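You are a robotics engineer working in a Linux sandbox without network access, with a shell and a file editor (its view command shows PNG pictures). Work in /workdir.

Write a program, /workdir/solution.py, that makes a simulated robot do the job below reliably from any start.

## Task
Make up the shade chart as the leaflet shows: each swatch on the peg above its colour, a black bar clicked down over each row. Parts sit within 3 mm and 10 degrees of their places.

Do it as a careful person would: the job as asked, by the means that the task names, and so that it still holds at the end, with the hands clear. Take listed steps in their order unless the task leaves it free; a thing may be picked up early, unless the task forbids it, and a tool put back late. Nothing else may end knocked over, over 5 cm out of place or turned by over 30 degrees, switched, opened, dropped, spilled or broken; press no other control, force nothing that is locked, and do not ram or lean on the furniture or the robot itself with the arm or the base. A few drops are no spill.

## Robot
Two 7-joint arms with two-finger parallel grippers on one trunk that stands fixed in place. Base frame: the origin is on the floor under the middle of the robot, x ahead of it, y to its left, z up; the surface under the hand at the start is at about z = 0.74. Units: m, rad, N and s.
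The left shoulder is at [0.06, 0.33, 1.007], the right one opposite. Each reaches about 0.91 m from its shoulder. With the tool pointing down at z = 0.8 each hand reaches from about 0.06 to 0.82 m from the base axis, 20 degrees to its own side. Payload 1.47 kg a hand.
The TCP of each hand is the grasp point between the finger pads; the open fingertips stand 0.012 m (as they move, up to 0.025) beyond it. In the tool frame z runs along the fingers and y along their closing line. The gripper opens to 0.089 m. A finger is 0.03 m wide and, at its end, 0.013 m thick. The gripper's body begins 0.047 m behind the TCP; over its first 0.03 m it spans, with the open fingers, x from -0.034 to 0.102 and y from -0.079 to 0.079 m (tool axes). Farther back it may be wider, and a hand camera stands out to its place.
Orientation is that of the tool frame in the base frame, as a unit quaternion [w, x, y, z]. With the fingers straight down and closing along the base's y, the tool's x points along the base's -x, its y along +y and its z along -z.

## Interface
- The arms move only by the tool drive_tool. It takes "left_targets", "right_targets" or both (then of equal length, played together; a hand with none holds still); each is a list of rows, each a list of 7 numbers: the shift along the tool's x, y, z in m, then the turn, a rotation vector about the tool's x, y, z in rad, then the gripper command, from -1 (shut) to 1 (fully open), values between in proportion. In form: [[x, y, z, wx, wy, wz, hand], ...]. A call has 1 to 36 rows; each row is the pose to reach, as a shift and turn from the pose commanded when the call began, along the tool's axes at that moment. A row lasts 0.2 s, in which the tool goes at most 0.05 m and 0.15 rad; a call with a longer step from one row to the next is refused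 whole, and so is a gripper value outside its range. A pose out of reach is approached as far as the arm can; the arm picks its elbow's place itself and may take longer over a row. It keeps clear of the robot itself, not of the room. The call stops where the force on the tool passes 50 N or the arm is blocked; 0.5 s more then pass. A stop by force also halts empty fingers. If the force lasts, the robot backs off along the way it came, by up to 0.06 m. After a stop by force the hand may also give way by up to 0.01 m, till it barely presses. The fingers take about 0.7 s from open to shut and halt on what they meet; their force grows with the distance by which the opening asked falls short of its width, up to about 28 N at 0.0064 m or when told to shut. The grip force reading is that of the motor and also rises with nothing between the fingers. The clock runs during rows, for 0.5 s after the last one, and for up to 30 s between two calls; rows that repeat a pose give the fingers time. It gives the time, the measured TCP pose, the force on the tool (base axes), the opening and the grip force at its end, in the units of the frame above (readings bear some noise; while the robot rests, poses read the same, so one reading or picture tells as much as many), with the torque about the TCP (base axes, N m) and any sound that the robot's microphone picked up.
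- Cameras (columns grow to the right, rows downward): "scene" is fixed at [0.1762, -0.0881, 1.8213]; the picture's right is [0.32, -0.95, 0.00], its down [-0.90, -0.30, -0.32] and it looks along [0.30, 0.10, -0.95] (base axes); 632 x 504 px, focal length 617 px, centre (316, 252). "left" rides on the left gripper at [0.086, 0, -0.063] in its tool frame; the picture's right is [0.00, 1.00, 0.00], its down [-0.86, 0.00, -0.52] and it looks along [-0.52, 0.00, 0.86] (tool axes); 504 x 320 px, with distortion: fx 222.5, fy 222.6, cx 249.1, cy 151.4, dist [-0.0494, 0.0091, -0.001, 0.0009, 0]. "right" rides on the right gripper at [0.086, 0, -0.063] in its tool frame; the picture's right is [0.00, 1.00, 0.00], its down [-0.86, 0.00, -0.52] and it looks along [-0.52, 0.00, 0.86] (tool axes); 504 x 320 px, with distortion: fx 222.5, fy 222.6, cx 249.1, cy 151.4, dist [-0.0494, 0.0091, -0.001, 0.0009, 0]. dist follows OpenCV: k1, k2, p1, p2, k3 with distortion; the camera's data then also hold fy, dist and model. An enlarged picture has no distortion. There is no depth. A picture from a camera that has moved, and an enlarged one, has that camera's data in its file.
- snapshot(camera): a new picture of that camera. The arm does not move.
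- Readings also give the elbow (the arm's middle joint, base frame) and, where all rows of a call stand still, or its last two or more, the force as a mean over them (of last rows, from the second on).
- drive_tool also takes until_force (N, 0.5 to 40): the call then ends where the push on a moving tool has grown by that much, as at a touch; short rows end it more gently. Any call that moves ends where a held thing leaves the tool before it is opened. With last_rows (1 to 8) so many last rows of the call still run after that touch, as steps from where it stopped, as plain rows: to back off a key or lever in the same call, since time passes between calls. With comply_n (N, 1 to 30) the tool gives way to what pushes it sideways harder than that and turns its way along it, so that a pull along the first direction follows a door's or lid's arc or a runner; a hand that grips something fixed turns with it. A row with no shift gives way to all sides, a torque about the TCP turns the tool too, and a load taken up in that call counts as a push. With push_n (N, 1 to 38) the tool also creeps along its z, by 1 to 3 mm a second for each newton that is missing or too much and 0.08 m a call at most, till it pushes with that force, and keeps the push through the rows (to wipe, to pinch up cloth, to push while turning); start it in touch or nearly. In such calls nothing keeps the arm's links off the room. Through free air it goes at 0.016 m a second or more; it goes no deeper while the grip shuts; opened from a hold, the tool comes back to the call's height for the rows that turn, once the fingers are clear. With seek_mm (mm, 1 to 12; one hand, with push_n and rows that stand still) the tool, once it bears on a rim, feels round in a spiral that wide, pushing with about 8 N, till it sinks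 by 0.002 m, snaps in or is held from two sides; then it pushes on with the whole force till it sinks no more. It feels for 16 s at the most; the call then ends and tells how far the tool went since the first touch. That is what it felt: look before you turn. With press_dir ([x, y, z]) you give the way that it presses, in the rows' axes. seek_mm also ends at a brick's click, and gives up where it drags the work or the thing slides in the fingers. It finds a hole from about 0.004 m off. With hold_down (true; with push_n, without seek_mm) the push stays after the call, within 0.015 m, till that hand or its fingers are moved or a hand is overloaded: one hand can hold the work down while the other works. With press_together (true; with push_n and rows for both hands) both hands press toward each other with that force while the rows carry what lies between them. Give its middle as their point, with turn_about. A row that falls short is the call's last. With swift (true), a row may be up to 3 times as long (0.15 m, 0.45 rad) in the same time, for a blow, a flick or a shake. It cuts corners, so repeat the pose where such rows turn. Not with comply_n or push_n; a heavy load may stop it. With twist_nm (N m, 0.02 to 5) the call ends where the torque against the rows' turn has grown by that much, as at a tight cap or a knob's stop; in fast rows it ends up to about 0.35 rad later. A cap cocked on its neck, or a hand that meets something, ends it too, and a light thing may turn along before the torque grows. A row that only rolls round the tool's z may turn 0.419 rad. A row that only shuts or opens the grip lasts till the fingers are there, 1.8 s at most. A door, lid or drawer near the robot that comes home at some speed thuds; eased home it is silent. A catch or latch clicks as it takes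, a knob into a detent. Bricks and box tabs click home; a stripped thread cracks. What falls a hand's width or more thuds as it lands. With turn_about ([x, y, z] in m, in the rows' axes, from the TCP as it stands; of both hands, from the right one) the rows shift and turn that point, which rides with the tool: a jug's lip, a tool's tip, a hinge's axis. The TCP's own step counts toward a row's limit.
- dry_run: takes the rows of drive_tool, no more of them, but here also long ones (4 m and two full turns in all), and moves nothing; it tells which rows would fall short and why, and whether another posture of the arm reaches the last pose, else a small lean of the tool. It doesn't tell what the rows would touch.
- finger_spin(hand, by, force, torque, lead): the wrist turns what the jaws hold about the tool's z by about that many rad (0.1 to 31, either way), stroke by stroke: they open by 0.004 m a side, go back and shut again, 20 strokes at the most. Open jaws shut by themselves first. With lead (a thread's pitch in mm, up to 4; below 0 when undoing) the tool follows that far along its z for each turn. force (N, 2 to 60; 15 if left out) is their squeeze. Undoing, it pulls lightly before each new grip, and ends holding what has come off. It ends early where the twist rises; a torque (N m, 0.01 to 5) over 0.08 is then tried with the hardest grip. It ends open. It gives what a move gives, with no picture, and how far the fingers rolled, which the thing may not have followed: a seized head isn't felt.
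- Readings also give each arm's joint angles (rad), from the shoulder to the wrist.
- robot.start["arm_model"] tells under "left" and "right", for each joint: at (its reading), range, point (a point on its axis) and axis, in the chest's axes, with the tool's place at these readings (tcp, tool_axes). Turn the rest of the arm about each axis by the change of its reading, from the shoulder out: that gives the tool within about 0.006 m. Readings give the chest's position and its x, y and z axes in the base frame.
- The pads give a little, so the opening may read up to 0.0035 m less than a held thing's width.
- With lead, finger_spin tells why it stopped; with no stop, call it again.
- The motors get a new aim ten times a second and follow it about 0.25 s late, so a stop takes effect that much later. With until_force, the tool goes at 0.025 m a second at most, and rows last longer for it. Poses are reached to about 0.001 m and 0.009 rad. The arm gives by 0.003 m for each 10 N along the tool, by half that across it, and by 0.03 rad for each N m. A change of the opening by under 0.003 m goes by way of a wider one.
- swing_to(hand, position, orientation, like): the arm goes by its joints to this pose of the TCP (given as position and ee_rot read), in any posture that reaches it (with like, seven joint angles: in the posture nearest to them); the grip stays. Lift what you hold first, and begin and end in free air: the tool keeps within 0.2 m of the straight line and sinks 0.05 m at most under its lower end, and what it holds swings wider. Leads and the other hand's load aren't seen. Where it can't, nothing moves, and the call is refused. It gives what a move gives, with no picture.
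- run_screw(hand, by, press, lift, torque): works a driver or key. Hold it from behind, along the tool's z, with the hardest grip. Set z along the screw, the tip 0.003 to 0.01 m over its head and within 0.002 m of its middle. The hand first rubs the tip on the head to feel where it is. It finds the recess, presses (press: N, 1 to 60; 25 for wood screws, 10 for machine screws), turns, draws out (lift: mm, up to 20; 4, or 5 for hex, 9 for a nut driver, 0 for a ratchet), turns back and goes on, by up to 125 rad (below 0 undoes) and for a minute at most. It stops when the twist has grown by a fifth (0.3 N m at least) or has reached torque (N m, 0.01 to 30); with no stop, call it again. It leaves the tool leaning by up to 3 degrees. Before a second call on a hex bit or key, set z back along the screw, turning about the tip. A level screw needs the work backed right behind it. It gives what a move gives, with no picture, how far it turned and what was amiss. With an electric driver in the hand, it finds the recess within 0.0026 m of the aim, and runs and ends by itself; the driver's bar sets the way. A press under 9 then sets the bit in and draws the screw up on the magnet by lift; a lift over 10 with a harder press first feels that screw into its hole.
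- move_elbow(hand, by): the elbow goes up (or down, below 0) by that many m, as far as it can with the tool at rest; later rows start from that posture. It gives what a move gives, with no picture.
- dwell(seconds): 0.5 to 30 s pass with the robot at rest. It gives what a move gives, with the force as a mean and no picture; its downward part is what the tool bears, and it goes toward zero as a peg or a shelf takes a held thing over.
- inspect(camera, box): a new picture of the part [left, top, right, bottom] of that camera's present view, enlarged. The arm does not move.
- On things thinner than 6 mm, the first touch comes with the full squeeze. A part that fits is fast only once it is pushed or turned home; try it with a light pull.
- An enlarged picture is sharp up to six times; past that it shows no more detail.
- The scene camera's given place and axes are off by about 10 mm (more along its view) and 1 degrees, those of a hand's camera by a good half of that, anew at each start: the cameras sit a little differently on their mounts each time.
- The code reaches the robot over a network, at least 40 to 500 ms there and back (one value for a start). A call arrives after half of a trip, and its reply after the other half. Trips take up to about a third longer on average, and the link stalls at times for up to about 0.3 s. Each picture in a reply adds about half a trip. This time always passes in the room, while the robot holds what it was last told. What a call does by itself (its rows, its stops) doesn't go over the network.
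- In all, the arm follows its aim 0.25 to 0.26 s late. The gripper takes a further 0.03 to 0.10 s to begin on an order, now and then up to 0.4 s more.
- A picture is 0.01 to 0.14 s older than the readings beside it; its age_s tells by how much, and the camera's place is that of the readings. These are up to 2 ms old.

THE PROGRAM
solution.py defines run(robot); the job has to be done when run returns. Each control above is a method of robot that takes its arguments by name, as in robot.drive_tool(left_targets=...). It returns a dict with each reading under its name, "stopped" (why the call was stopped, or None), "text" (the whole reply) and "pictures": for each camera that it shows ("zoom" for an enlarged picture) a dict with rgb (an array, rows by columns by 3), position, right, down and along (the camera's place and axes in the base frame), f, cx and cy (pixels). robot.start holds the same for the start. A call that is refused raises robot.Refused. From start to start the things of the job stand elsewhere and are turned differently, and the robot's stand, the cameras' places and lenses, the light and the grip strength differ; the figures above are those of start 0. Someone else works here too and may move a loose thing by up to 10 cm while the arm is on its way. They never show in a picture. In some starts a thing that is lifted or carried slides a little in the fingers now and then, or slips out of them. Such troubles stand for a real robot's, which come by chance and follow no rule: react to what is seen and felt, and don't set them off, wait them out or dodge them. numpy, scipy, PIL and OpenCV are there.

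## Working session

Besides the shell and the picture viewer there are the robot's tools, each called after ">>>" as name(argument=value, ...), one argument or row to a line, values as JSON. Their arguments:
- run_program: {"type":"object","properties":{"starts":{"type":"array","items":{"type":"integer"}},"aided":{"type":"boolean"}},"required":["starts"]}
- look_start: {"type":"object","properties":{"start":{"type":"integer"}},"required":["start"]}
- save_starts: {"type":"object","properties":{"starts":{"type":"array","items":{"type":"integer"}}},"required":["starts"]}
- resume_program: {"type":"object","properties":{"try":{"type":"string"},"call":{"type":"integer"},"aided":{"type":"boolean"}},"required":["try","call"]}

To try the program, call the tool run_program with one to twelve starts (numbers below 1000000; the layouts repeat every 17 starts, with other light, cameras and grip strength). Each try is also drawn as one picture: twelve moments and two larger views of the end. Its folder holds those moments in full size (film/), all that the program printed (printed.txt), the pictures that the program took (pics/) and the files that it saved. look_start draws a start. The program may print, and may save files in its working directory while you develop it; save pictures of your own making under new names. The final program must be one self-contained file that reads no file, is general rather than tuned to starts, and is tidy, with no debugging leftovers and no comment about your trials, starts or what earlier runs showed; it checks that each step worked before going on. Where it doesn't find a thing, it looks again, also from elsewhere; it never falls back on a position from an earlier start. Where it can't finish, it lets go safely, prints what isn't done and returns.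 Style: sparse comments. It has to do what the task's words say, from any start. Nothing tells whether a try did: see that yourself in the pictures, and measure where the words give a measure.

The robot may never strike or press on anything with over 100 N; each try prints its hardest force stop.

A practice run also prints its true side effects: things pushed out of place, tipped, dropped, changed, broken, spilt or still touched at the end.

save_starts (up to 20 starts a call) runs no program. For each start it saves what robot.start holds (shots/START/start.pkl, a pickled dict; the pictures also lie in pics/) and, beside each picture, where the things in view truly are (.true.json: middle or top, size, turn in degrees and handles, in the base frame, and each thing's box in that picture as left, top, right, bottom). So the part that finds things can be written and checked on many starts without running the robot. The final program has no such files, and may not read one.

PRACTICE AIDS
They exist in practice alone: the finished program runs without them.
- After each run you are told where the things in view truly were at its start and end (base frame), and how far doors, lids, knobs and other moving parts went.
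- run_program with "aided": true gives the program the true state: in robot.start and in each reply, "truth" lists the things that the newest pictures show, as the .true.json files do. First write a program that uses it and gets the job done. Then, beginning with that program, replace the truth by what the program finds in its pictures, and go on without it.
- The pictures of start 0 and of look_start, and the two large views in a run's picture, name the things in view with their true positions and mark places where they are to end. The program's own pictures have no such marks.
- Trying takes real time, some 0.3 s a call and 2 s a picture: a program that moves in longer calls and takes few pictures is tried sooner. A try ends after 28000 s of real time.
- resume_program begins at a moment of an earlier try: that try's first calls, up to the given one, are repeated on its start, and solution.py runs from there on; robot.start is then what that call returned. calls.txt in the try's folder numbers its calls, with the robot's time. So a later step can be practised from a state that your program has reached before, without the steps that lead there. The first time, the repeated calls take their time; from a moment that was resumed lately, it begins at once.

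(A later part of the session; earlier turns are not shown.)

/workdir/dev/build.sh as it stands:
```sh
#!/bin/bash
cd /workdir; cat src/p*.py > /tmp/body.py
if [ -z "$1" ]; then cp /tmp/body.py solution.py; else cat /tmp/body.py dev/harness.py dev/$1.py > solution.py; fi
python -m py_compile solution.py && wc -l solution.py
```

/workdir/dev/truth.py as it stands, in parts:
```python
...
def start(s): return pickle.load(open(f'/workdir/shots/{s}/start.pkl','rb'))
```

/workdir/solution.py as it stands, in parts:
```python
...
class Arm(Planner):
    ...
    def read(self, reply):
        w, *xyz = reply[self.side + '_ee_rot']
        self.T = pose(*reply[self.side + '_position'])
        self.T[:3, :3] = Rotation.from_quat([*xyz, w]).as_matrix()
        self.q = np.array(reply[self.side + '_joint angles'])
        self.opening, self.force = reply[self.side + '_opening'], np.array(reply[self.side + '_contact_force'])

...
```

```bash
cd /workdir; dev/build.sh; awk 'length>120{print FILENAME": "FNR}' solution.py; python - <<'E'
import ast,re,collections
s=open('/workdir/solution.py').read(); t=ast.parse(s)
names=collections.Counter(re.findall(r'[A-Za-z_]\w*',s))
for n in ast.walk(t):
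    if isinstance(n,(ast.FunctionDef,ast.ClassDef)) and names[n.name]<2: print('unused',n.name)
    if isinstance(n,ast.Name) and isinstance(n.ctx,ast.Store) and names[n.id]<2: print('unused',n.id)
    if isinstance(n,ast.Attribute) and isinstance(n.ctx,ast.Store) and names[n.attr]<2: print('unused',n.attr)
    if isinstance(n,ast.alias) and names[n.asname or n.name]<2: print('unused',n.name)
for f in ast.walk(t):
    if isinstance(f,ast.FunctionDef):
        st={n.id for n in ast.walk(f) if isinstance(n,ast.Name) and isinstance(n.ctx,ast.Store)}|{a.arg for a in f.args.args}
        ld={n.id for n in ast.walk(f) if isinstance(n,ast.Name) and isinstance(n.ctx,ast.Load)}
        u=st-ld-{'_','self','cls'}
        if u: print(f.name,u)
E
grep -n "#" solution.py; grep -n "print\|open(" solution.py; sed -n 40,92p src/p0_head.py; cat src/p2_board.py; sed -n 126,190p src/p5_parts.py; python - <<'E'
import re
s=open('/workdir/solution.py').read(); print([m.start() for m in re.finditer(r'\n\n\n\n',s)], [s[m.end():m.end()+30] for m in re.finditer(r'[^\n]\n\n?(?=class |def )',s)])
E
```

```text
1577 solution.py
unused run
grips {'T'}
13:# Board frame: origin in the middle of the sheet, x up the page, y to its left.
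23:# Swatch frame: origin under the middle of the tab, the tuft along -x. Bar frame: under its middle, x along it.
30:# Leaflet frame: origin in the middle of its foot, x to its back.
33:# Tool frame.
367:    # The foot shows best, but only the sides tell the place along it.
632:        # A grip is poor where the fingertips barely catch the ends of that width.
670:    # Spheres in the tool frame: x, y, z, radius.
777:    # At the work the hand moves slowly, so it may come this much nearer if it has to.
811:            # With the upper arm near upright, a small move of the tool can swing the elbow far.
1035:    # The ways onto the seat, and how deep the peg goes in.
1080:        # Until the hands' cameras have had a look, wall and leaflet are given a wide berth.
1322:    # The hand's attitude in which a swatch gripped from behind stands on its tuft, ready to topple face up.
1414:        # The fingers centre and align what they grip; only its place along the pads varies.
1444:                # It is on the peg but binds a little.
1449:                # It met the peg early, so it hangs that much lower in the fingers.
176:def board_print(step, half_x, half_y):
197:    model = board_print(step, 0.21, 0.21)
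205:    """The print repeats itself, so several guesses are fitted and the best is kept."""
565:    """How unlike each tuft is to each dot. Tufts look darker than print, and hue counts for more than brightness."""
1576:        print(f'Stopped: {trouble}. Not done: {missing}.')
inv = np.linalg.inv
norm = np.linalg.norm


class Trouble(Exception):
    """A step did not work out; the caller may try it another way."""


class NoWay(Trouble):
    """The arm cannot get to where it is wanted."""


class Lost(Trouble):
    """A part is not where it was thought to be."""


def pose(x=0.0, y=0.0, z=0.0, yaw=0.0, pitch=0.0, roll=0.0):
    x, y, z, yaw, pitch, roll = np.broadcast_arrays(x, y, z, yaw, pitch, roll)
    T = np.zeros(x.shape + (4, 4))
    angles = np.stack([yaw, pitch, roll], -1).reshape(-1, 3)
    T[..., :3, :3] = Rotation.from_euler('ZYX', angles).as_matrix().reshape(x.shape + (3, 3))
    T[..., :, 3] = np.stack([x, y, z, np.ones(x.shape)], -1)
    return T


def apply(T, points):
    points = np.asarray(points, float)
    if points.ndim == 1:
        return T[..., :3, :3] @ points + T[..., :3, 3]
    return points @ np.swapaxes(T[..., :3, :3], -1, -2) + T[..., None, :3, 3]


def raised(T, height):
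    return pose(z=height) @ T


def heading(T):
    return np.arctan2(T[..., 1, 0], T[..., 0, 0])


def difference(A, B):
    """Distance and angle between two poses."""
    return norm(A[:3, 3] - B[:3, 3]), Rotation.from_matrix(A[:3, :3].T @ B[:3, :3]).magnitude()


def grid(*axes):
    return np.array(list(itertools.product(*axes)), float)


def score(finding):
    return finding[1]


def board_print(step, half_x, half_y):
    """How dark the board is from above: rim, dots, pegs and lettering."""
    nx, ny = round(half_x / step), round(half_y / step)
    x, y = np.meshgrid(np.arange(-nx, nx + 1) * step, np.arange(-ny, ny + 1) * step)
    dark = np.where((abs(x) > SHEET[0]) | (abs(y) > SHEET[1]), 0.3, 0.0)
    dark[(dark > 0) & (abs(x) < BOARD[0] + 0.001) & (abs(y) < BOARD[1] + 0.001)] = 1
    for dot, peg in zip(DOTS, PEGS):
        radius = np.hypot((x - dot[0]) / DOT[0], (y - dot[1]) / DOT[1])
        dark += np.clip((1 - radius) * 0.013 / step + 0.5, 0, 1)
        dark += (abs(x - peg[0]) < 0.006) & (abs(y - peg[1]) < 0.004)
    for label in LABELS:
        dark += 0.3 * ((abs(x - label[0]) < 0.004) & (abs(y - label[1]) < 0.02))
    return dark.astype(np.float32)


def board_guesses(picture, near, reach, turn):
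    """The poses within a reach and a turn of a pose at which the picture looks most like the board, with scores."""
    step, margin = 0.003, 50
    frame = pose(*near[:3, 3])
    dark = -picture.plan(frame, reach + margin * step, reach + margin * step, step).min(-1)
    relief = np.nan_to_num(np.tanh((dark - blur(dark, 4)) / 0.3))
    model = board_print(step, 0.21, 0.21)
    model = blur(model, 0.8) - blur(model, 4)
    best, yaw = best_turn(lambda a: correlate(relief, turned(model, a))[margin:-margin, margin:-margin],
                          heading(near) + np.arange(-turn, turn, 0.05))
    return [(at_pixel(frame, best.shape, step, *at, yaw[at]), best[at]) for at in peaks(best, 5, -np.inf)[:4]]


def find_board(picture, model, near, reach, turn):
    """The print repeats itself, so several guesses are fitted and the best is kept."""
    doubt = (0.003, 0.003, 0.005, 0.02, 0.008, 0.008)
    guesses = board_guesses(picture, near, reach, turn)
    return max((fit([picture], model, loose(T), doubt, 0.003) for T, _ in guesses), key=score)


def board_model(swatches=(), bars=()):
    """The edges that the board shows with swatches on these pegs and bars over these rows."""
    parts = [edge(rectangle(*SHEET, 0), 0.005, LIGHTER)]
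    for k in range(len(PEGS)):
        if k not in swatches:
            parts.append(edge(ring(DOTS[k], *DOT, 20), 0.005, DARKER))
        elif k // len(COLUMNS) not in bars:
            parts.append(edge(PEGS[k] + rectangle(*SLOT, TAB[2]), 0.005, DARKER))
    shape = np.vstack(parts)
    return lambda eye: shape


def trace_bar(pictures, guess):
    """The pose near a guess at which all pictures together best show a bar's long edges, and then its ends."""
    xs, ys, zs = np.linspace(-0.08, 0.08, 5), np.arange(-0.026, 0.026, 0.001), np.arange(0, 0.045, 0.002)
    level = pose(*guess[:2, 3], TABLE, heading(guess))
    shapes = [bar_model(apply(inv(guess), picture.origin)) for picture in pictures]
    poses = level @ pose(*grid(xs, ys, zs).T)
    volume = sum(edge_score(p, shape[abs(shape[:, 0]) < 0.02], poses) for p, shape in zip(pictures, shapes))
    volume = np.pad(volume.reshape(len(xs), len(ys), len(zs)), ((0, 0), (8, 8), (12, 12)))
    y, z, swerve, climb = np.mgrid[:len(ys), :len(zs), -6:7, -11:12].reshape(4, -1)
    along = np.linspace(-1, 1, len(xs))[:, None]
    lines = volume[np.arange(len(xs))[:, None], np.int32(8.5 + y + along * swerve), np.int32(12.5 + z + along * climb)]
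    k = np.where(z >= abs(climb), lines.sum(0), 0).argmax()
    line = level @ pose(0, ys[y[k]], zs[z[k]], swerve[k] * 0.001 / xs[-1], -climb[k] * 0.002 / xs[-1])
    poses = line @ pose(np.arange(-0.09, 0.09, 0.0007))
    ends = sum(edge_score(p, shape[abs(shape[:, 0]) > 0.1], poses) for p, shape in zip(pictures, shapes))
    return poses[ends.argmax()]


def fit_bar(pictures, guess, doubt):
    """Other things have straight edges too, so being darker than the ground on both sides adds to the quality."""
    T, quality = fit(pictures, bar_model, loose(guess), doubt, 0.002)
    across = apply(T, grid(np.linspace(-0.095, 0.095, 20), (-0.015, 0, 0.015), [BAR[2]]))
    left, middle, right = np.vstack([picture.sample(across).max(-1).reshape(-1, 3) for picture in pictures]).T
    darkness = np.minimum(left, right) - middle
    darkness = darkness[np.isfinite(darkness)]
    return T, quality + (0.3 * np.clip(np.median(darkness), 0, 0.4) if len(darkness) else 0)


def find_bars(pictures, centre, half, possible):
    """Pose and quality of the bars near a point."""
    found = []
    for guess in (g for picture in pictures for g in bar_guesses(picture, centre, half)):
        if possible(guess) and not any(in_line(guess, T, 0.008) for T, quality in found if quality > 0.68):
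            found.append(fit_bar(pictures, trace_bar(pictures, guess), (0.0015, 0.001, 0.001, 0.006, 0.01, 0.005)))
    return [(T, quality) for T, quality in found if quality > 0.57 and possible(T)]


def in_line(A, B, within=0.012):
    x, y, _ = apply(inv(A), B[:3, 3])
    return abs(x) < 0.15 and abs(y) < within and abs(A[:3, 0] @ B[:3, 0]) > 0.99


def same_tab(A, B):
    return norm(apply(A, (0, 0, TAB[2] / 2))[:2] - apply(B, (0, 0, TAB[2] / 2))[:2]) < 0.013


def distinct(findings, same):
    """The clearest finding of each thing, the clearest first."""
    kept = []
    for finding in sorted(findings, key=score, reverse=True):
        if not any(same(finding[0], other[0]) for other in kept):
            kept.append(finding)
    return kept


def colour_costs(tufts, dots):
    """How unlike each tuft is to each dot. Tufts look darker than print, and hue counts for more than brightness."""
    tufts, dots = (colours - 0.65 * colours.mean(-1, keepdims=True) for colours in (np.array(tufts) + 0.15, dots))
    return cdist(tufts, dots, 'sqeuclidean')


[] []
```

```bash
cd /workdir; dev/build.sh; cp -r src dev/old/src_c9b; md5sum solution.py
```

```text
1577 solution.py
04d874ef5249eb0b6de431d4730cc675  solution.py
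```

>>> run_program(
  starts=[214,201,205],
)

```text
start 214: the program ran to its end; ended at 1155 s after 700 calls; force stops 0; side effects: none; picture: runs/036_start214/film.png
truly, at the start (base frame, m): shade board middle [0.63, -0.03, 0.759], turned -90.0 degrees; black swatch middle [0.48, 0.406, 0.746], turned -1.0 degrees; brown swatch middle [0.724, 0.146, 0.746], turned -113.0 degrees; beige swatch middle [0.62, 0.184, 0.746], turned -5.0 degrees; white swatch middle [0.637, 0.287, 0.746], turned -90.0 degrees; red swatch middle [0.819, 0.401, 0.746], turned -20.0 degrees; orange swatch middle [0.451, 0.289, 0.746], turned -166.0 degrees; yellow swatch middle [0.554, 0.371, 0.746], turned 111.0 degrees; pink swatch middle [0.916, 0.295, 0.746], turned 4.0 degrees; purple swatch middle [0.521, 0.307, 0.746], turned -88.0 degrees; blue swatch middle [0.734, 0.438, 0.746], turned -154.0 degrees; green swatch middle [0.811, 0.182, 0.746], turned 8.0 degrees; grey swatch middle [0.539, 0.178, 0.746], turned -89.0 degrees; clamp bar middle [0.718, -0.176, 0.744], turned 0.0 degrees; clamp bar middle [0.669, -0.271, 0.754], turned 0.0 degrees; clamp bar middle [0.665, -0.346, 0.744], turned -179.0 degrees
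truly, at the end (base frame, m): shade board middle [0.63, -0.03, 0.759], turned -90.0 degrees; black swatch middle [0.71, 0.039, 0.76], turned -90.0 degrees; brown swatch middle [0.71, -0.008, 0.76], turned -90.0 degrees; beige swatch middle [0.71, -0.053, 0.76], turned -90.0 degrees; white swatch middle [0.711, -0.099, 0.76], turned -91.0 degrees; red swatch middle [0.625, 0.039, 0.76], turned -90.0 degrees; orange swatch middle [0.624, -0.008, 0.76], turned -90.0 degrees; yellow swatch middle [0.624, -0.053, 0.76], turned -90.0 degrees; pink swatch middle [0.624, -0.099, 0.76], turned -90.0 degrees; purple swatch middle [0.538, 0.038, 0.76], turned -90.0 degrees; blue swatch middle [0.538, -0.007, 0.76], turned -90.0 degrees; green swatch middle [0.538, -0.053, 0.76], turned -91.0 degrees; grey swatch middle [0.538, -0.099, 0.76], turned -90.0 degrees; clamp bar middle [0.562, -0.03, 0.771], turned -90.0 degrees; clamp bar middle [0.734, -0.03, 0.771], turned -90.0 degrees; clamp bar middle [0.648, -0.03, 0.771], turned -90.0 degrees

start 201: the program ran to its end; ended at 1167 s after 739 calls; force stops 0; side effects: none; picture: runs/036_start201/film.png
truly, at the start (base frame, m): shade board middle [0.418, -0.085, 0.759], turned -90.0 degrees; black swatch middle [0.212, 0.136, 0.746], turned 152.0 degrees; brown swatch middle [0.486, 0.179, 0.746], turned -98.0 degrees; beige swatch middle [0.693, 0.176, 0.746], turned 112.0 degrees; white swatch middle [0.556, 0.167, 0.746], turned 2.0 degrees; red swatch middle [0.235, 0.389, 0.746], turned -105.0 degrees; orange swatch middle [0.476, 0.381, 0.746], turned 18.0 degrees; yellow swatch middle [0.351, 0.375, 0.746], turned -41.0 degrees; pink swatch middle [0.388, 0.19, 0.746], turned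 -97.0 degrees; purple swatch middle [0.294, 0.165, 0.746], turned 10.0 degrees; blue swatch middle [0.379, 0.094, 0.746], turned 65.0 degrees; green swatch middle [0.473, 0.099, 0.746], turned -156.0 degrees; grey swatch middle [0.445, 0.273, 0.746], turned -146.0 degrees; clamp bar middle [0.458, -0.266, 0.754], turned -8.0 degrees; clamp bar middle [0.3, -0.42, 0.744], turned 10.0 degrees; clamp bar middle [0.316, -0.313, 0.754], turned 1.0 degrees
truly, at the end (base frame, m): shade board middle [0.418, -0.085, 0.759], turned -90.0 degrees; black swatch middle [0.498, -0.016, 0.76], turned -91.0 degrees; brown swatch middle [0.498, -0.062, 0.76], turned -90.0 degrees; beige swatch middle [0.498, -0.108, 0.76], turned -90.0 degrees; white swatch middle [0.498, -0.153, 0.76], turned -90.0 degrees; red swatch middle [0.412, -0.015, 0.76], turned -90.0 degrees; orange swatch middle [0.412, -0.062, 0.76], turned -90.0 degrees; yellow swatch middle [0.412, -0.107, 0.76], turned -90.0 degrees; pink swatch middle [0.412, -0.154, 0.76], turned -90.0 degrees; purple swatch middle [0.326, -0.015, 0.76], turned -90.0 degrees; blue swatch middle [0.327, -0.062, 0.76], turned -90.0 degrees; green swatch middle [0.326, -0.107, 0.76], turned -91.0 degrees; grey swatch middle [0.327, -0.153, 0.76], turned -91.0 degrees; clamp bar middle [0.35, -0.084, 0.771], turned 90.0 degrees; clamp bar middle [0.436, -0.085, 0.771], turned 90.0 degrees; clamp bar middle [0.522, -0.085, 0.771], turned 90.0 degrees

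start 205: the program ran to its end; ended at 1059 s after 617 calls; force stops 0; side effects: none; picture: runs/036_start205/film.png
truly, at the start (base frame, m): shade board middle [0.658, -0.024, 0.759], turned 90.0 degrees; black swatch middle [0.498, 0.409, 0.746], turned 69.0 degrees; brown swatch middle [0.642, 0.236, 0.746], turned -16.0 degrees; beige swatch middle [0.775, 0.15, 0.746], turned -108.0 degrees; white swatch middle [0.508, 0.3, 0.746], turned -167.0 degrees; red swatch middle [0.631, 0.309, 0.746], turned 103.0 degrees; orange swatch middle [0.619, 0.4, 0.746], turned 5.0 degrees; yellow swatch middle [0.757, 0.234, 0.746], turned 138.0 degrees; pink swatch middle [0.694, 0.444, 0.746], turned -115.0 degrees; purple swatch middle [0.476, 0.15, 0.746], turned 6.0 degrees; blue swatch middle [0.567, 0.441, 0.746], turned -178.0 degrees; green swatch middle [0.77, 0.379, 0.746], turned -5.0 degrees; grey swatch middle [0.557, 0.164, 0.746], turned -124.0 degrees; clamp bar middle [0.58, -0.191, 0.754], turned 4.0 degrees; clamp bar middle [0.582, -0.233, 0.754], turned 4.0 degrees; clamp bar middle [0.672, -0.338, 0.744], turned -23.0 degrees
truly, at the end (base frame, m): shade board middle [0.658, -0.024, 0.759], turned 90.0 degrees; black swatch middle [0.577, -0.093, 0.76], turned 90.0 degrees; brown swatch middle [0.576, -0.047, 0.76], turned 90.0 degrees; beige swatch middle [0.577, -0.001, 0.76], turned 90.0 degrees; white swatch middle [0.577, 0.045, 0.76], turned 89.0 degrees; red swatch middle [0.663, -0.093, 0.76], turned 90.0 degrees; orange swatch middle [0.662, -0.047, 0.76], turned 90.0 degrees; yellow swatch middle [0.662, -0.001, 0.76], turned 90.0 degrees; pink swatch middle [0.664, 0.046, 0.76], turned 90.0 degrees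; purple swatch middle [0.749, -0.093, 0.76], turned 89.0 degrees; blue swatch middle [0.749, -0.047, 0.76], turned 90.0 degrees; green swatch middle [0.749, -0.001, 0.76], turned 90.0 degrees; grey swatch middle [0.749, 0.045, 0.76], turned 90.0 degrees; clamp bar middle [0.554, -0.023, 0.771], turned 90.0 degrees; clamp bar middle [0.64, -0.023, 0.771], turned 90.0 degrees; clamp bar middle [0.726, -0.024, 0.771], turned -90.0 degrees
```

>>> run_program(
  starts=[208,209,212,217],
)

```text
start 208: the program ran to its end; ended at 1401 s after 697 calls; force stops 0; side effects: none; picture: runs/037_start208/film.png
truly, at the start (base frame, m): shade board middle [0.63, -0.08, 0.759], turned -90.0 degrees; black swatch middle [0.528, 0.323, 0.746], turned 168.0 degrees; brown swatch middle [0.819, 0.054, 0.746], turned 4.0 degrees; beige swatch middle [0.549, 0.105, 0.746], turned -165.0 degrees; white swatch middle [0.754, 0.097, 0.746], turned -136.0 degrees; red swatch middle [0.728, 0.41, 0.746], turned -118.0 degrees; orange swatch middle [0.696, 0.304, 0.746], turned -3.0 degrees; yellow swatch middle [0.622, 0.345, 0.746], turned 173.0 degrees; pink swatch middle [0.845, 0.271, 0.746], turned -119.0 degrees; purple swatch middle [0.466, 0.208, 0.746], turned 20.0 degrees; blue swatch middle [0.598, 0.244, 0.746], turned -70.0 degrees; green swatch middle [0.745, 0.213, 0.746], turned 173.0 degrees; grey swatch middle [0.566, 0.182, 0.746], turned 100.0 degrees; clamp bar middle [0.636, -0.257, 0.754], turned 10.0 degrees; clamp bar middle [0.678, -0.435, 0.744], turned 177.0 degrees; clamp bar middle [0.594, -0.381, 0.744], turned -179.0 degrees
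truly, at the end (base frame, m): shade board middle [0.63, -0.08, 0.759], turned -90.0 degrees; black swatch middle [0.711, -0.011, 0.76], turned -90.0 degrees; brown swatch middle [0.71, -0.057, 0.76], turned -90.0 degrees; beige swatch middle [0.71, -0.103, 0.76], turned -90.0 degrees; white swatch middle [0.711, -0.149, 0.76], turned -91.0 degrees; red swatch middle [0.625, -0.011, 0.76], turned -90.0 degrees; orange swatch middle [0.625, -0.057, 0.76], turned -90.0 degrees; yellow swatch middle [0.625, -0.103, 0.76], turned -90.0 degrees; pink swatch middle [0.625, -0.149, 0.76], turned -90.0 degrees; purple swatch middle [0.539, -0.011, 0.76], turned -90.0 degrees; blue swatch middle [0.539, -0.057, 0.76], turned -90.0 degrees; green swatch middle [0.539, -0.103, 0.76], turned -90.0 degrees; grey swatch middle [0.539, -0.15, 0.76], turned -90.0 degrees; clamp bar middle [0.648, -0.08, 0.771], turned 90.0 degrees; clamp bar middle [0.734, -0.08, 0.771], turned 90.0 degrees; clamp bar middle [0.562, -0.08, 0.771], turned -90.0 degrees

start 209: the program ran to its end; ended at 1209 s after 660 calls; force stops 0; side effects: none; picture: runs/037_start209/film.png
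truly, at the start (base frame, m): shade board middle [0.564, -0.075, 0.759], turned 96.0 degrees; black swatch middle [0.437, 0.412, 0.746], turned 158.0 degrees; brown swatch middle [0.445, 0.116, 0.746], turned -58.0 degrees; beige swatch middle [0.509, 0.35, 0.746], turned 142.0 degrees; white swatch middle [0.619, 0.122, 0.746], turned -96.0 degrees; red swatch middle [0.537, 0.226, 0.746], turned 149.0 degrees; orange swatch middle [0.473, 0.245, 0.746], turned 9.0 degrees; yellow swatch middle [0.612, 0.299, 0.746], turned 78.0 degrees; pink swatch middle [0.395, 0.31, 0.746], turned 9.0 degrees; purple swatch middle [0.54, 0.422, 0.746], turned -96.0 degrees; blue swatch middle [0.771, 0.231, 0.746], turned 62.0 degrees; green swatch middle [0.695, 0.225, 0.746], turned 167.0 degrees; grey swatch middle [0.396, 0.188, 0.746], turned -118.0 degrees; clamp bar middle [0.505, -0.406, 0.744], turned -169.0 degrees; clamp bar middle [0.588, -0.305, 0.754], turned 4.0 degrees; clamp bar middle [0.591, -0.347, 0.754], turned 4.0 degrees
truly, at the end (base frame, m): shade board middle [0.564, -0.074, 0.759], turned 96.0 degrees; black swatch middle [0.49, -0.151, 0.76], turned 96.0 degrees; brown swatch middle [0.486, -0.105, 0.76], turned 96.0 degrees; beige swatch middle [0.482, -0.059, 0.76], turned 95.0 degrees; white swatch middle [0.477, -0.013, 0.76], turned 95.0 degrees; red swatch middle [0.576, -0.142, 0.76], turned 95.0 degrees; orange swatch middle [0.572, -0.096, 0.76], turned 95.0 degrees; yellow swatch middle [0.567, -0.051, 0.76], turned 96.0 degrees; pink swatch middle [0.563, -0.005, 0.76], turned 95.0 degrees; purple swatch middle [0.662, -0.134, 0.76], turned 95.0 degrees; blue swatch middle [0.657, -0.088, 0.76], turned 95.0 degrees; green swatch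 middle [0.653, -0.043, 0.76], turned 96.0 degrees; grey swatch middle [0.648, 0.003, 0.76], turned 96.0 degrees; clamp bar middle [0.46, -0.084, 0.771], turned -85.0 degrees; clamp bar middle [0.546, -0.076, 0.771], turned 95.0 degrees; clamp bar middle [0.632, -0.068, 0.771], turned 95.0 degrees

start 212: the program ran to its end; ended at 1516 s after 854 calls; force stops 0; side effects: none; picture: runs/037_start212/film.png
truly, at the start (base frame, m): shade board middle [0.726, -0.091, 0.759], turned -90.0 degrees; black swatch middle [0.923, 0.234, 0.746], turned 136.0 degrees; brown swatch middle [0.672, 0.134, 0.746], turned -155.0 degrees; beige swatch middle [0.532, 0.182, 0.746], turned 167.0 degrees; white swatch middle [0.829, 0.088, 0.746], turned -67.0 degrees; red swatch middle [0.616, 0.409, 0.746], turned 36.0 degrees; orange swatch middle [0.7, 0.301, 0.746], turned -35.0 degrees; yellow swatch middle [0.739, 0.221, 0.746], turned -76.0 degrees; pink swatch middle [0.551, 0.082, 0.746], turned 71.0 degrees; purple swatch middle [0.614, 0.238, 0.746], turned 144.0 degrees; blue swatch middle [0.887, 0.368, 0.746], turned 77.0 degrees; green swatch middle [0.807, 0.168, 0.746], turned 93.0 degrees; grey swatch middle [0.565, 0.326, 0.746], turned -135.0 degrees; clamp bar middle [0.733, -0.265, 0.754], turned 2.0 degrees; clamp bar middle [0.713, -0.44, 0.744], turned -165.0 degrees; clamp bar middle [0.736, -0.349, 0.754], turned 2.0 degrees
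truly, at the end (base frame, m): shade board middle [0.726, -0.091, 0.759], turned -90.0 degrees; black swatch middle [0.807, -0.022, 0.76], turned -91.0 degrees; brown swatch middle [0.806, -0.068, 0.76], turned -90.0 degrees; beige swatch middle [0.807, -0.114, 0.76], turned -90.0 degrees; white swatch middle [0.807, -0.16, 0.76], turned -89.0 degrees; red swatch middle [0.72, -0.022, 0.76], turned -90.0 degrees; orange swatch middle [0.721, -0.068, 0.76], turned -90.0 degrees; yellow swatch middle [0.721, -0.114, 0.76], turned -90.0 degrees; pink swatch middle [0.721, -0.161, 0.76], turned -90.0 degrees; purple swatch middle [0.634, -0.022, 0.76], turned -90.0 degrees; blue swatch middle [0.635, -0.068, 0.76], turned -91.0 degrees; green swatch middle [0.635, -0.114, 0.76], turned -90.0 degrees; grey swatch middle [0.634, -0.16, 0.76], turned -90.0 degrees; clamp bar middle [0.744, -0.091, 0.771], turned 90.0 degrees; clamp bar middle [0.83, -0.091, 0.771], turned -90.0 degrees; clamp bar middle [0.658, -0.091, 0.771], turned 90.0 degrees

start 217: the program ran to its end; ended at 1238 s after 678 calls; force stops 0; side effects: none; picture: runs/037_start217/film.png
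truly, at the start (base frame, m): shade board middle [0.626, -0.087, 0.759], turned -93.0 degrees; black swatch middle [0.64, 0.274, 0.746], turned -72.0 degrees; brown swatch middle [0.71, 0.375, 0.746], turned -14.0 degrees; beige swatch middle [0.627, 0.193, 0.746], turned 4.0 degrees; white swatch middle [0.749, 0.114, 0.746], turned 178.0 degrees; red swatch middle [0.53, 0.374, 0.746], turned -115.0 degrees; orange swatch middle [0.532, 0.11, 0.746], turned -140.0 degrees; yellow swatch middle [0.679, 0.105, 0.746], turned -133.0 degrees; pink swatch middle [0.912, 0.275, 0.746], turned 140.0 degrees; purple swatch middle [0.493, 0.242, 0.746], turned 121.0 degrees; blue swatch middle [0.775, 0.296, 0.746], turned -77.0 degrees; green swatch middle [0.802, 0.186, 0.746], turned 7.0 degrees; grey swatch middle [0.728, 0.218, 0.746], turned 32.0 degrees; clamp bar middle [0.751, -0.305, 0.751], turned 178.0 degrees; clamp bar middle [0.597, -0.425, 0.744], turned 17.0 degrees; clamp bar middle [0.628, -0.347, 0.754], turned 3.0 degrees
truly, at the end (base frame, m): shade board middle [0.626, -0.087, 0.759], turned -93.0 degrees; black swatch middle [0.71, -0.023, 0.76], turned -93.0 degrees; brown swatch middle [0.708, -0.069, 0.76], turned -93.0 degrees; beige swatch middle [0.706, -0.115, 0.76], turned -93.0 degrees; white swatch middle [0.703, -0.161, 0.76], turned -94.0 degrees; red swatch middle [0.625, -0.018, 0.76], turned -93.0 degrees; orange swatch middle [0.622, -0.064, 0.76], turned -94.0 degrees; yellow swatch middle [0.62, -0.11, 0.76], turned -94.0 degrees; pink swatch middle [0.618, -0.156, 0.76], turned -93.0 degrees; purple swatch middle [0.539, -0.013, 0.76], turned -93.0 degrees; blue swatch middle [0.537, -0.06, 0.76], turned -93.0 degrees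; green swatch middle [0.534, -0.105, 0.76], turned -93.0 degrees; grey swatch middle [0.532, -0.151, 0.76], turned -94.0 degrees; clamp bar middle [0.644, -0.088, 0.771], turned 87.0 degrees; clamp bar middle [0.73, -0.093, 0.771], turned 87.0 degrees; clamp bar middle [0.558, -0.084, 0.771], turned 87.0 degrees
```

```bash
cd /workdir/runs; for r in 036_* 037_*; do echo $r $(wc -c < $r/printed.txt) $(ls $r); done; head -30 036_start214/calls.txt; grep -il "snap\|thud" 036_start214/*.txt
```

```text
036_start201 0 calls.txt film film.png pics printed.txt solution.py
036_start205 0 calls.txt film film.png pics printed.txt solution.py
036_start214 0 calls.txt film film.png pics printed.txt solution.py
037_start208 0 calls.txt film film.png pics printed.txt solution.py
037_start209 0 calls.txt film film.png pics printed.txt solution.py
037_start212 0 calls.txt film film.png pics printed.txt solution.py
037_start217 0 calls.txt film film.png pics printed.txt solution.py
1 8.6 s swing_to
2 11.0 s swing_to
3 12.4 s swing_to
4 15.0 s swing_to
5 15.2 s snapshot
6 20.0 s swing_to
7 20.2 s snapshot
8 23.0 s swing_to
9 23.2 s snapshot
10 29.7 s swing_to
11 29.9 s snapshot
12 34.5 s swing_to
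13 34.8 s snapshot
14 45.6 s swing_to
15 45.8 s snapshot
16 49.6 s swing_to
17 53.4 s swing_to
18 53.6 s snapshot
19 59.2 s swing_to
20 59.4 s snapshot
21 61.7 s swing_to
22 62.0 s snapshot
23 68.0 s swing_to
24 68.3 s snapshot
25 72.8 s swing_to
26 73.0 s snapshot
27 85.0 s swing_to
28 85.3 s snapshot
29 87.2 s swing_to
30 87.4 s snapshot
036_start214/calls.txt
```

```bash
cd /workdir/runs; for r in 036_* 037_*; do echo == $r; grep -v "^[0-9]* [0-9.]* s [a-z_]*$" $r/calls.txt | grep -v "changed by" | cut -c1-170 | head -12; done
```

```text
== 036_start201
== 036_start205
== 036_start214
== 037_start208
== 037_start209
== 037_start212
== 037_start217
```

>>> run_program(
  starts=[202,203,206,207,210],
)

```text
start 202: the program ran to its end; ended at 1573 s after 762 calls; force stops 0; side effects: none; picture: runs/038_start202/film.png
truly, at the start (base frame, m): shade board middle [0.554, -0.097, 0.759], turned -89.0 degrees; black swatch middle [0.384, 0.372, 0.746], turned 65.0 degrees; brown swatch middle [0.658, 0.169, 0.746], turned 15.0 degrees; beige swatch middle [0.479, 0.082, 0.746], turned 126.0 degrees; white swatch middle [0.574, 0.136, 0.746], turned -56.0 degrees; red swatch middle [0.759, 0.212, 0.746], turned 108.0 degrees; orange swatch middle [0.763, 0.329, 0.746], turned 70.0 degrees; yellow swatch middle [0.466, 0.361, 0.746], turned -23.0 degrees; pink swatch middle [0.531, 0.236, 0.746], turned -4.0 degrees; purple swatch middle [0.44, 0.166, 0.746], turned -13.0 degrees; blue swatch middle [0.658, 0.26, 0.746], turned 176.0 degrees; green swatch middle [0.571, 0.402, 0.746], turned -101.0 degrees; grey swatch middle [0.451, 0.274, 0.746], turned -173.0 degrees; clamp bar middle [0.634, -0.437, 0.744], turned 1.0 degrees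; clamp bar middle [0.535, -0.308, 0.754], turned -6.0 degrees; clamp bar middle [0.532, -0.375, 0.751], turned -173.0 degrees
truly, at the end (base frame, m): shade board middle [0.554, -0.097, 0.759], turned -89.0 degrees; black swatch middle [0.634, -0.027, 0.76], turned -89.0 degrees; brown swatch middle [0.635, -0.074, 0.76], turned -90.0 degrees; beige swatch middle [0.635, -0.119, 0.76], turned -90.0 degrees; white swatch middle [0.636, -0.165, 0.76], turned -90.0 degrees; red swatch middle [0.548, -0.029, 0.76], turned -89.0 degrees; orange swatch middle [0.549, -0.075, 0.76], turned -89.0 degrees; yellow swatch middle [0.549, -0.121, 0.76], turned -89.0 degrees; pink swatch middle [0.549, -0.166, 0.76], turned -90.0 degrees; purple swatch middle [0.462, -0.029, 0.76], turned -90.0 degrees; blue swatch middle [0.462, -0.076, 0.76], turned -90.0 degrees; green swatch middle [0.463, -0.121, 0.76], turned -90.0 degrees; grey swatch middle [0.463, -0.167, 0.76], turned -90.0 degrees; clamp bar middle [0.486, -0.098, 0.771], turned 91.0 degrees; clamp bar middle [0.572, -0.097, 0.771], turned 91.0 degrees; clamp bar middle [0.658, -0.096, 0.771], turned -89.0 degrees

start 203: the program ran to its end; ended at 1235 s after 613 calls; force stops 0; side effects: none; picture: runs/038_start203/film.png
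truly, at the start (base frame, m): shade board middle [0.48, -0.08, 0.759], turned -90.0 degrees; black swatch middle [0.694, 0.235, 0.746], turned -47.0 degrees; brown swatch middle [0.358, 0.394, 0.746], turned -74.0 degrees; beige swatch middle [0.393, 0.124, 0.746], turned 98.0 degrees; white swatch middle [0.545, 0.113, 0.746], turned -142.0 degrees; red swatch middle [0.318, 0.178, 0.746], turned -8.0 degrees; orange swatch middle [0.676, 0.325, 0.746], turned -158.0 degrees; yellow swatch middle [0.49, 0.346, 0.746], turned -92.0 degrees; pink swatch middle [0.581, 0.305, 0.746], turned 82.0 degrees; purple swatch middle [0.481, 0.176, 0.746], turned -179.0 degrees; blue swatch middle [0.564, 0.234, 0.746], turned 61.0 degrees; green swatch middle [0.472, 0.266, 0.746], turned -12.0 degrees; grey swatch middle [0.4, 0.182, 0.746], turned 77.0 degrees; clamp bar middle [0.481, -0.381, 0.744], turned -180.0 degrees; clamp bar middle [0.54, -0.437, 0.744], turned -170.0 degrees; clamp bar middle [0.431, -0.267, 0.754], turned -14.0 degrees
truly, at the end (base frame, m): shade board middle [0.48, -0.08, 0.759], turned -90.0 degrees; black swatch middle [0.562, -0.011, 0.76], turned -90.0 degrees; brown swatch middle [0.561, -0.056, 0.76], turned -91.0 degrees; beige swatch middle [0.561, -0.103, 0.76], turned -91.0 degrees; white swatch middle [0.561, -0.149, 0.76], turned -90.0 degrees; red swatch middle [0.476, -0.011, 0.76], turned -91.0 degrees; orange swatch middle [0.475, -0.057, 0.76], turned -90.0 degrees; yellow swatch middle [0.475, -0.103, 0.76], turned -90.0 degrees; pink swatch middle [0.474, -0.149, 0.76], turned -90.0 degrees; purple swatch middle [0.39, -0.011, 0.76], turned -90.0 degrees; blue swatch middle [0.389, -0.057, 0.76], turned -90.0 degrees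; green swatch middle [0.389, -0.103, 0.76], turned -90.0 degrees; grey swatch middle [0.388, -0.149, 0.76], turned -90.0 degrees; clamp bar middle [0.412, -0.08, 0.771], turned 90.0 degrees; clamp bar middle [0.584, -0.08, 0.771], turned -90.0 degrees; clamp bar middle [0.498, -0.08, 0.771], turned 90.0 degrees

start 206: the program ran to its end; ended at 1031 s after 601 calls; force stops 0; side effects: none; picture: runs/038_start206/film.png
truly, at the start (base frame, m): shade board middle [0.581, -0.05, 0.759], turned -89.0 degrees; black swatch middle [0.5, 0.154, 0.746], turned 159.0 degrees; brown swatch middle [0.577, 0.171, 0.746], turned -179.0 degrees; beige swatch middle [0.452, 0.393, 0.746], turned 72.0 degrees; white swatch middle [0.79, 0.277, 0.746], turned 89.0 degrees; red swatch middle [0.582, 0.247, 0.746], turned 95.0 degrees; orange swatch middle [0.648, 0.439, 0.746], turned -23.0 degrees; yellow swatch middle [0.728, 0.204, 0.746], turned -18.0 degrees; pink swatch middle [0.681, 0.12, 0.746], turned 78.0 degrees; purple swatch middle [0.415, 0.271, 0.746], turned -28.0 degrees; blue swatch middle [0.603, 0.314, 0.746], turned -78.0 degrees; green swatch middle [0.559, 0.383, 0.746], turned -112.0 degrees; grey swatch middle [0.481, 0.27, 0.746], turned 17.0 degrees; clamp bar middle [0.593, -0.308, 0.754], turned 177.0 degrees; clamp bar middle [0.597, -0.259, 0.754], turned -5.0 degrees; clamp bar middle [0.631, -0.396, 0.744], turned 4.0 degrees
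truly, at the end (base frame, m): shade board middle [0.581, -0.05, 0.759], turned -89.0 degrees; black swatch middle [0.662, 0.019, 0.76], turned -89.0 degrees; brown swatch middle [0.662, -0.026, 0.76], turned -90.0 degrees; beige swatch middle [0.662, -0.073, 0.76], turned -89.0 degrees; white swatch middle [0.662, -0.118, 0.76], turned -90.0 degrees; red swatch middle [0.576, 0.018, 0.76], turned -90.0 degrees; orange swatch middle [0.576, -0.027, 0.76], turned -90.0 degrees; yellow swatch middle [0.576, -0.073, 0.76], turned -90.0 degrees; pink swatch middle [0.576, -0.12, 0.76], turned -90.0 degrees; purple swatch middle [0.489, 0.017, 0.76], turned -90.0 degrees; blue swatch middle [0.49, -0.029, 0.76], turned -90.0 degrees; green swatch middle [0.491, -0.075, 0.76], turned -90.0 degrees; grey swatch middle [0.49, -0.12, 0.76], turned -90.0 degrees; clamp bar middle [0.599, -0.05, 0.771], turned -89.0 degrees; clamp bar middle [0.513, -0.051, 0.771], turned 91.0 degrees; clamp bar middle [0.685, -0.049, 0.771], turned 91.0 degrees

start 207: the program ran to its end; ended at 1101 s after 640 calls; force stops 0; side effects: none; picture: runs/038_start207/film.png
truly, at the start (base frame, m): shade board middle [0.512, 0.005, 0.759], turned -96.0 degrees; black swatch middle [0.592, 0.447, 0.746], turned -66.0 degrees; brown swatch middle [0.386, 0.5, 0.746], turned -158.0 degrees; beige swatch middle [0.419, 0.193, 0.746], turned 117.0 degrees; white swatch middle [0.63, 0.195, 0.746], turned 11.0 degrees; red swatch middle [0.522, 0.292, 0.746], turned 78.0 degrees; orange swatch middle [0.717, 0.436, 0.746], turned 100.0 degrees; yellow swatch middle [0.627, 0.362, 0.746], turned -143.0 degrees; pink swatch middle [0.441, 0.37, 0.746], turned 37.0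 degrees; purple swatch middle [0.523, 0.212, 0.746], turned 36.0 degrees; blue swatch middle [0.474, 0.464, 0.746], turned 55.0 degrees; green swatch middle [0.621, 0.29, 0.746], turned -84.0 degrees; grey swatch middle [0.408, 0.272, 0.746], turned -31.0 degrees; clamp bar middle [0.53, -0.168, 0.754], turned 0.0 degrees; clamp bar middle [0.53, -0.21, 0.754], turned 0.0 degrees; clamp bar middle [0.531, -0.308, 0.751], turned 40.0 degrees
truly, at the end (base frame, m): shade board middle [0.512, 0.005, 0.759], turned -96.0 degrees; black swatch middle [0.601, 0.065, 0.76], turned -96.0 degrees; brown swatch middle [0.595, 0.019, 0.76], turned -96.0 degrees; beige swatch middle [0.59, -0.027, 0.76], turned -97.0 degrees; white swatch middle [0.585, -0.072, 0.76], turned -96.0 degrees; red swatch middle [0.515, 0.074, 0.76], turned -97.0 degrees; orange swatch middle [0.509, 0.028, 0.76], turned -96.0 degrees; yellow swatch middle [0.505, -0.018, 0.76], turned -95.0 degrees; pink swatch middle [0.5, -0.063, 0.76], turned -97.0 degrees; purple swatch middle [0.429, 0.084, 0.76], turned -97.0 degrees; blue swatch middle [0.425, 0.038, 0.76], turned -97.0 degrees; green swatch middle [0.419, -0.007, 0.76], turned -96.0 degrees; grey swatch middle [0.415, -0.053, 0.76], turned -97.0 degrees; clamp bar middle [0.616, -0.006, 0.771], turned 84.0 degrees; clamp bar middle [0.53, 0.003, 0.771], turned 84.0 degrees; clamp bar middle [0.445, 0.013, 0.771], turned 84.0 degrees

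start 210: the program ran to its end; ended at 1186 s after 631 calls; force stops 0; side effects: none; picture: runs/038_start210/film.png
truly, at the start (base frame, m): shade board middle [0.57, 0.0, 0.759], turned -89.0 degrees; black swatch middle [0.696, 0.433, 0.746], turned 162.0 degrees; brown swatch middle [0.373, -0.003, 0.746], turned 20.0 degrees; beige swatch middle [0.358, 0.138, 0.746], turned -2.0 degrees; white swatch middle [0.62, 0.156, 0.746], turned -94.0 degrees; red swatch middle [0.507, 0.213, 0.746], turned -131.0 degrees; orange swatch middle [0.602, 0.356, 0.746], turned -103.0 degrees; yellow swatch middle [0.789, 0.248, 0.746], turned -109.0 degrees; pink swatch middle [0.659, 0.264, 0.746], turned 79.0 degrees; purple swatch middle [0.689, 0.325, 0.746], turned 96.0 degrees; blue swatch middle [0.506, 0.448, 0.746], turned -140.0 degrees; green swatch middle [0.724, 0.18, 0.746], turned -92.0 degrees; grey swatch middle [0.404, 0.265, 0.746], turned -36.0 degrees; clamp bar middle [0.562, -0.205, 0.754], turned 176.0 degrees; clamp bar middle [0.602, -0.257, 0.754], turned 4.0 degrees; clamp bar middle [0.514, -0.384, 0.744], turned -18.0 degrees
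truly, at the end (base frame, m): shade board middle [0.57, 0.0, 0.759], turned -89.0 degrees; black swatch middle [0.651, 0.07, 0.76], turned -89.0 degrees; brown swatch middle [0.652, 0.024, 0.76], turned -90.0 degrees; beige swatch middle [0.651, -0.022, 0.76], turned -90.0 degrees; white swatch middle [0.652, -0.069, 0.76], turned -89.0 degrees; red swatch middle [0.565, 0.069, 0.76], turned -89.0 degrees; orange swatch middle [0.565, 0.022, 0.76], turned -89.0 degrees; yellow swatch middle [0.566, -0.023, 0.76], turned -89.0 degrees; pink swatch middle [0.566, -0.069, 0.76], turned -89.0 degrees; purple swatch middle [0.478, 0.067, 0.76], turned -90.0 degrees; blue swatch middle [0.479, 0.021, 0.76], turned -89.0 degrees; green swatch middle [0.48, -0.024, 0.76], turned -89.0 degrees; grey swatch middle [0.48, -0.07, 0.76], turned -89.0 degrees; clamp bar middle [0.588, 0.0, 0.771], turned -89.0 degrees; clamp bar middle [0.502, -0.001, 0.771], turned 91.0 degrees; clamp bar middle [0.674, 0.001, 0.771], turned -89.0 degrees
```

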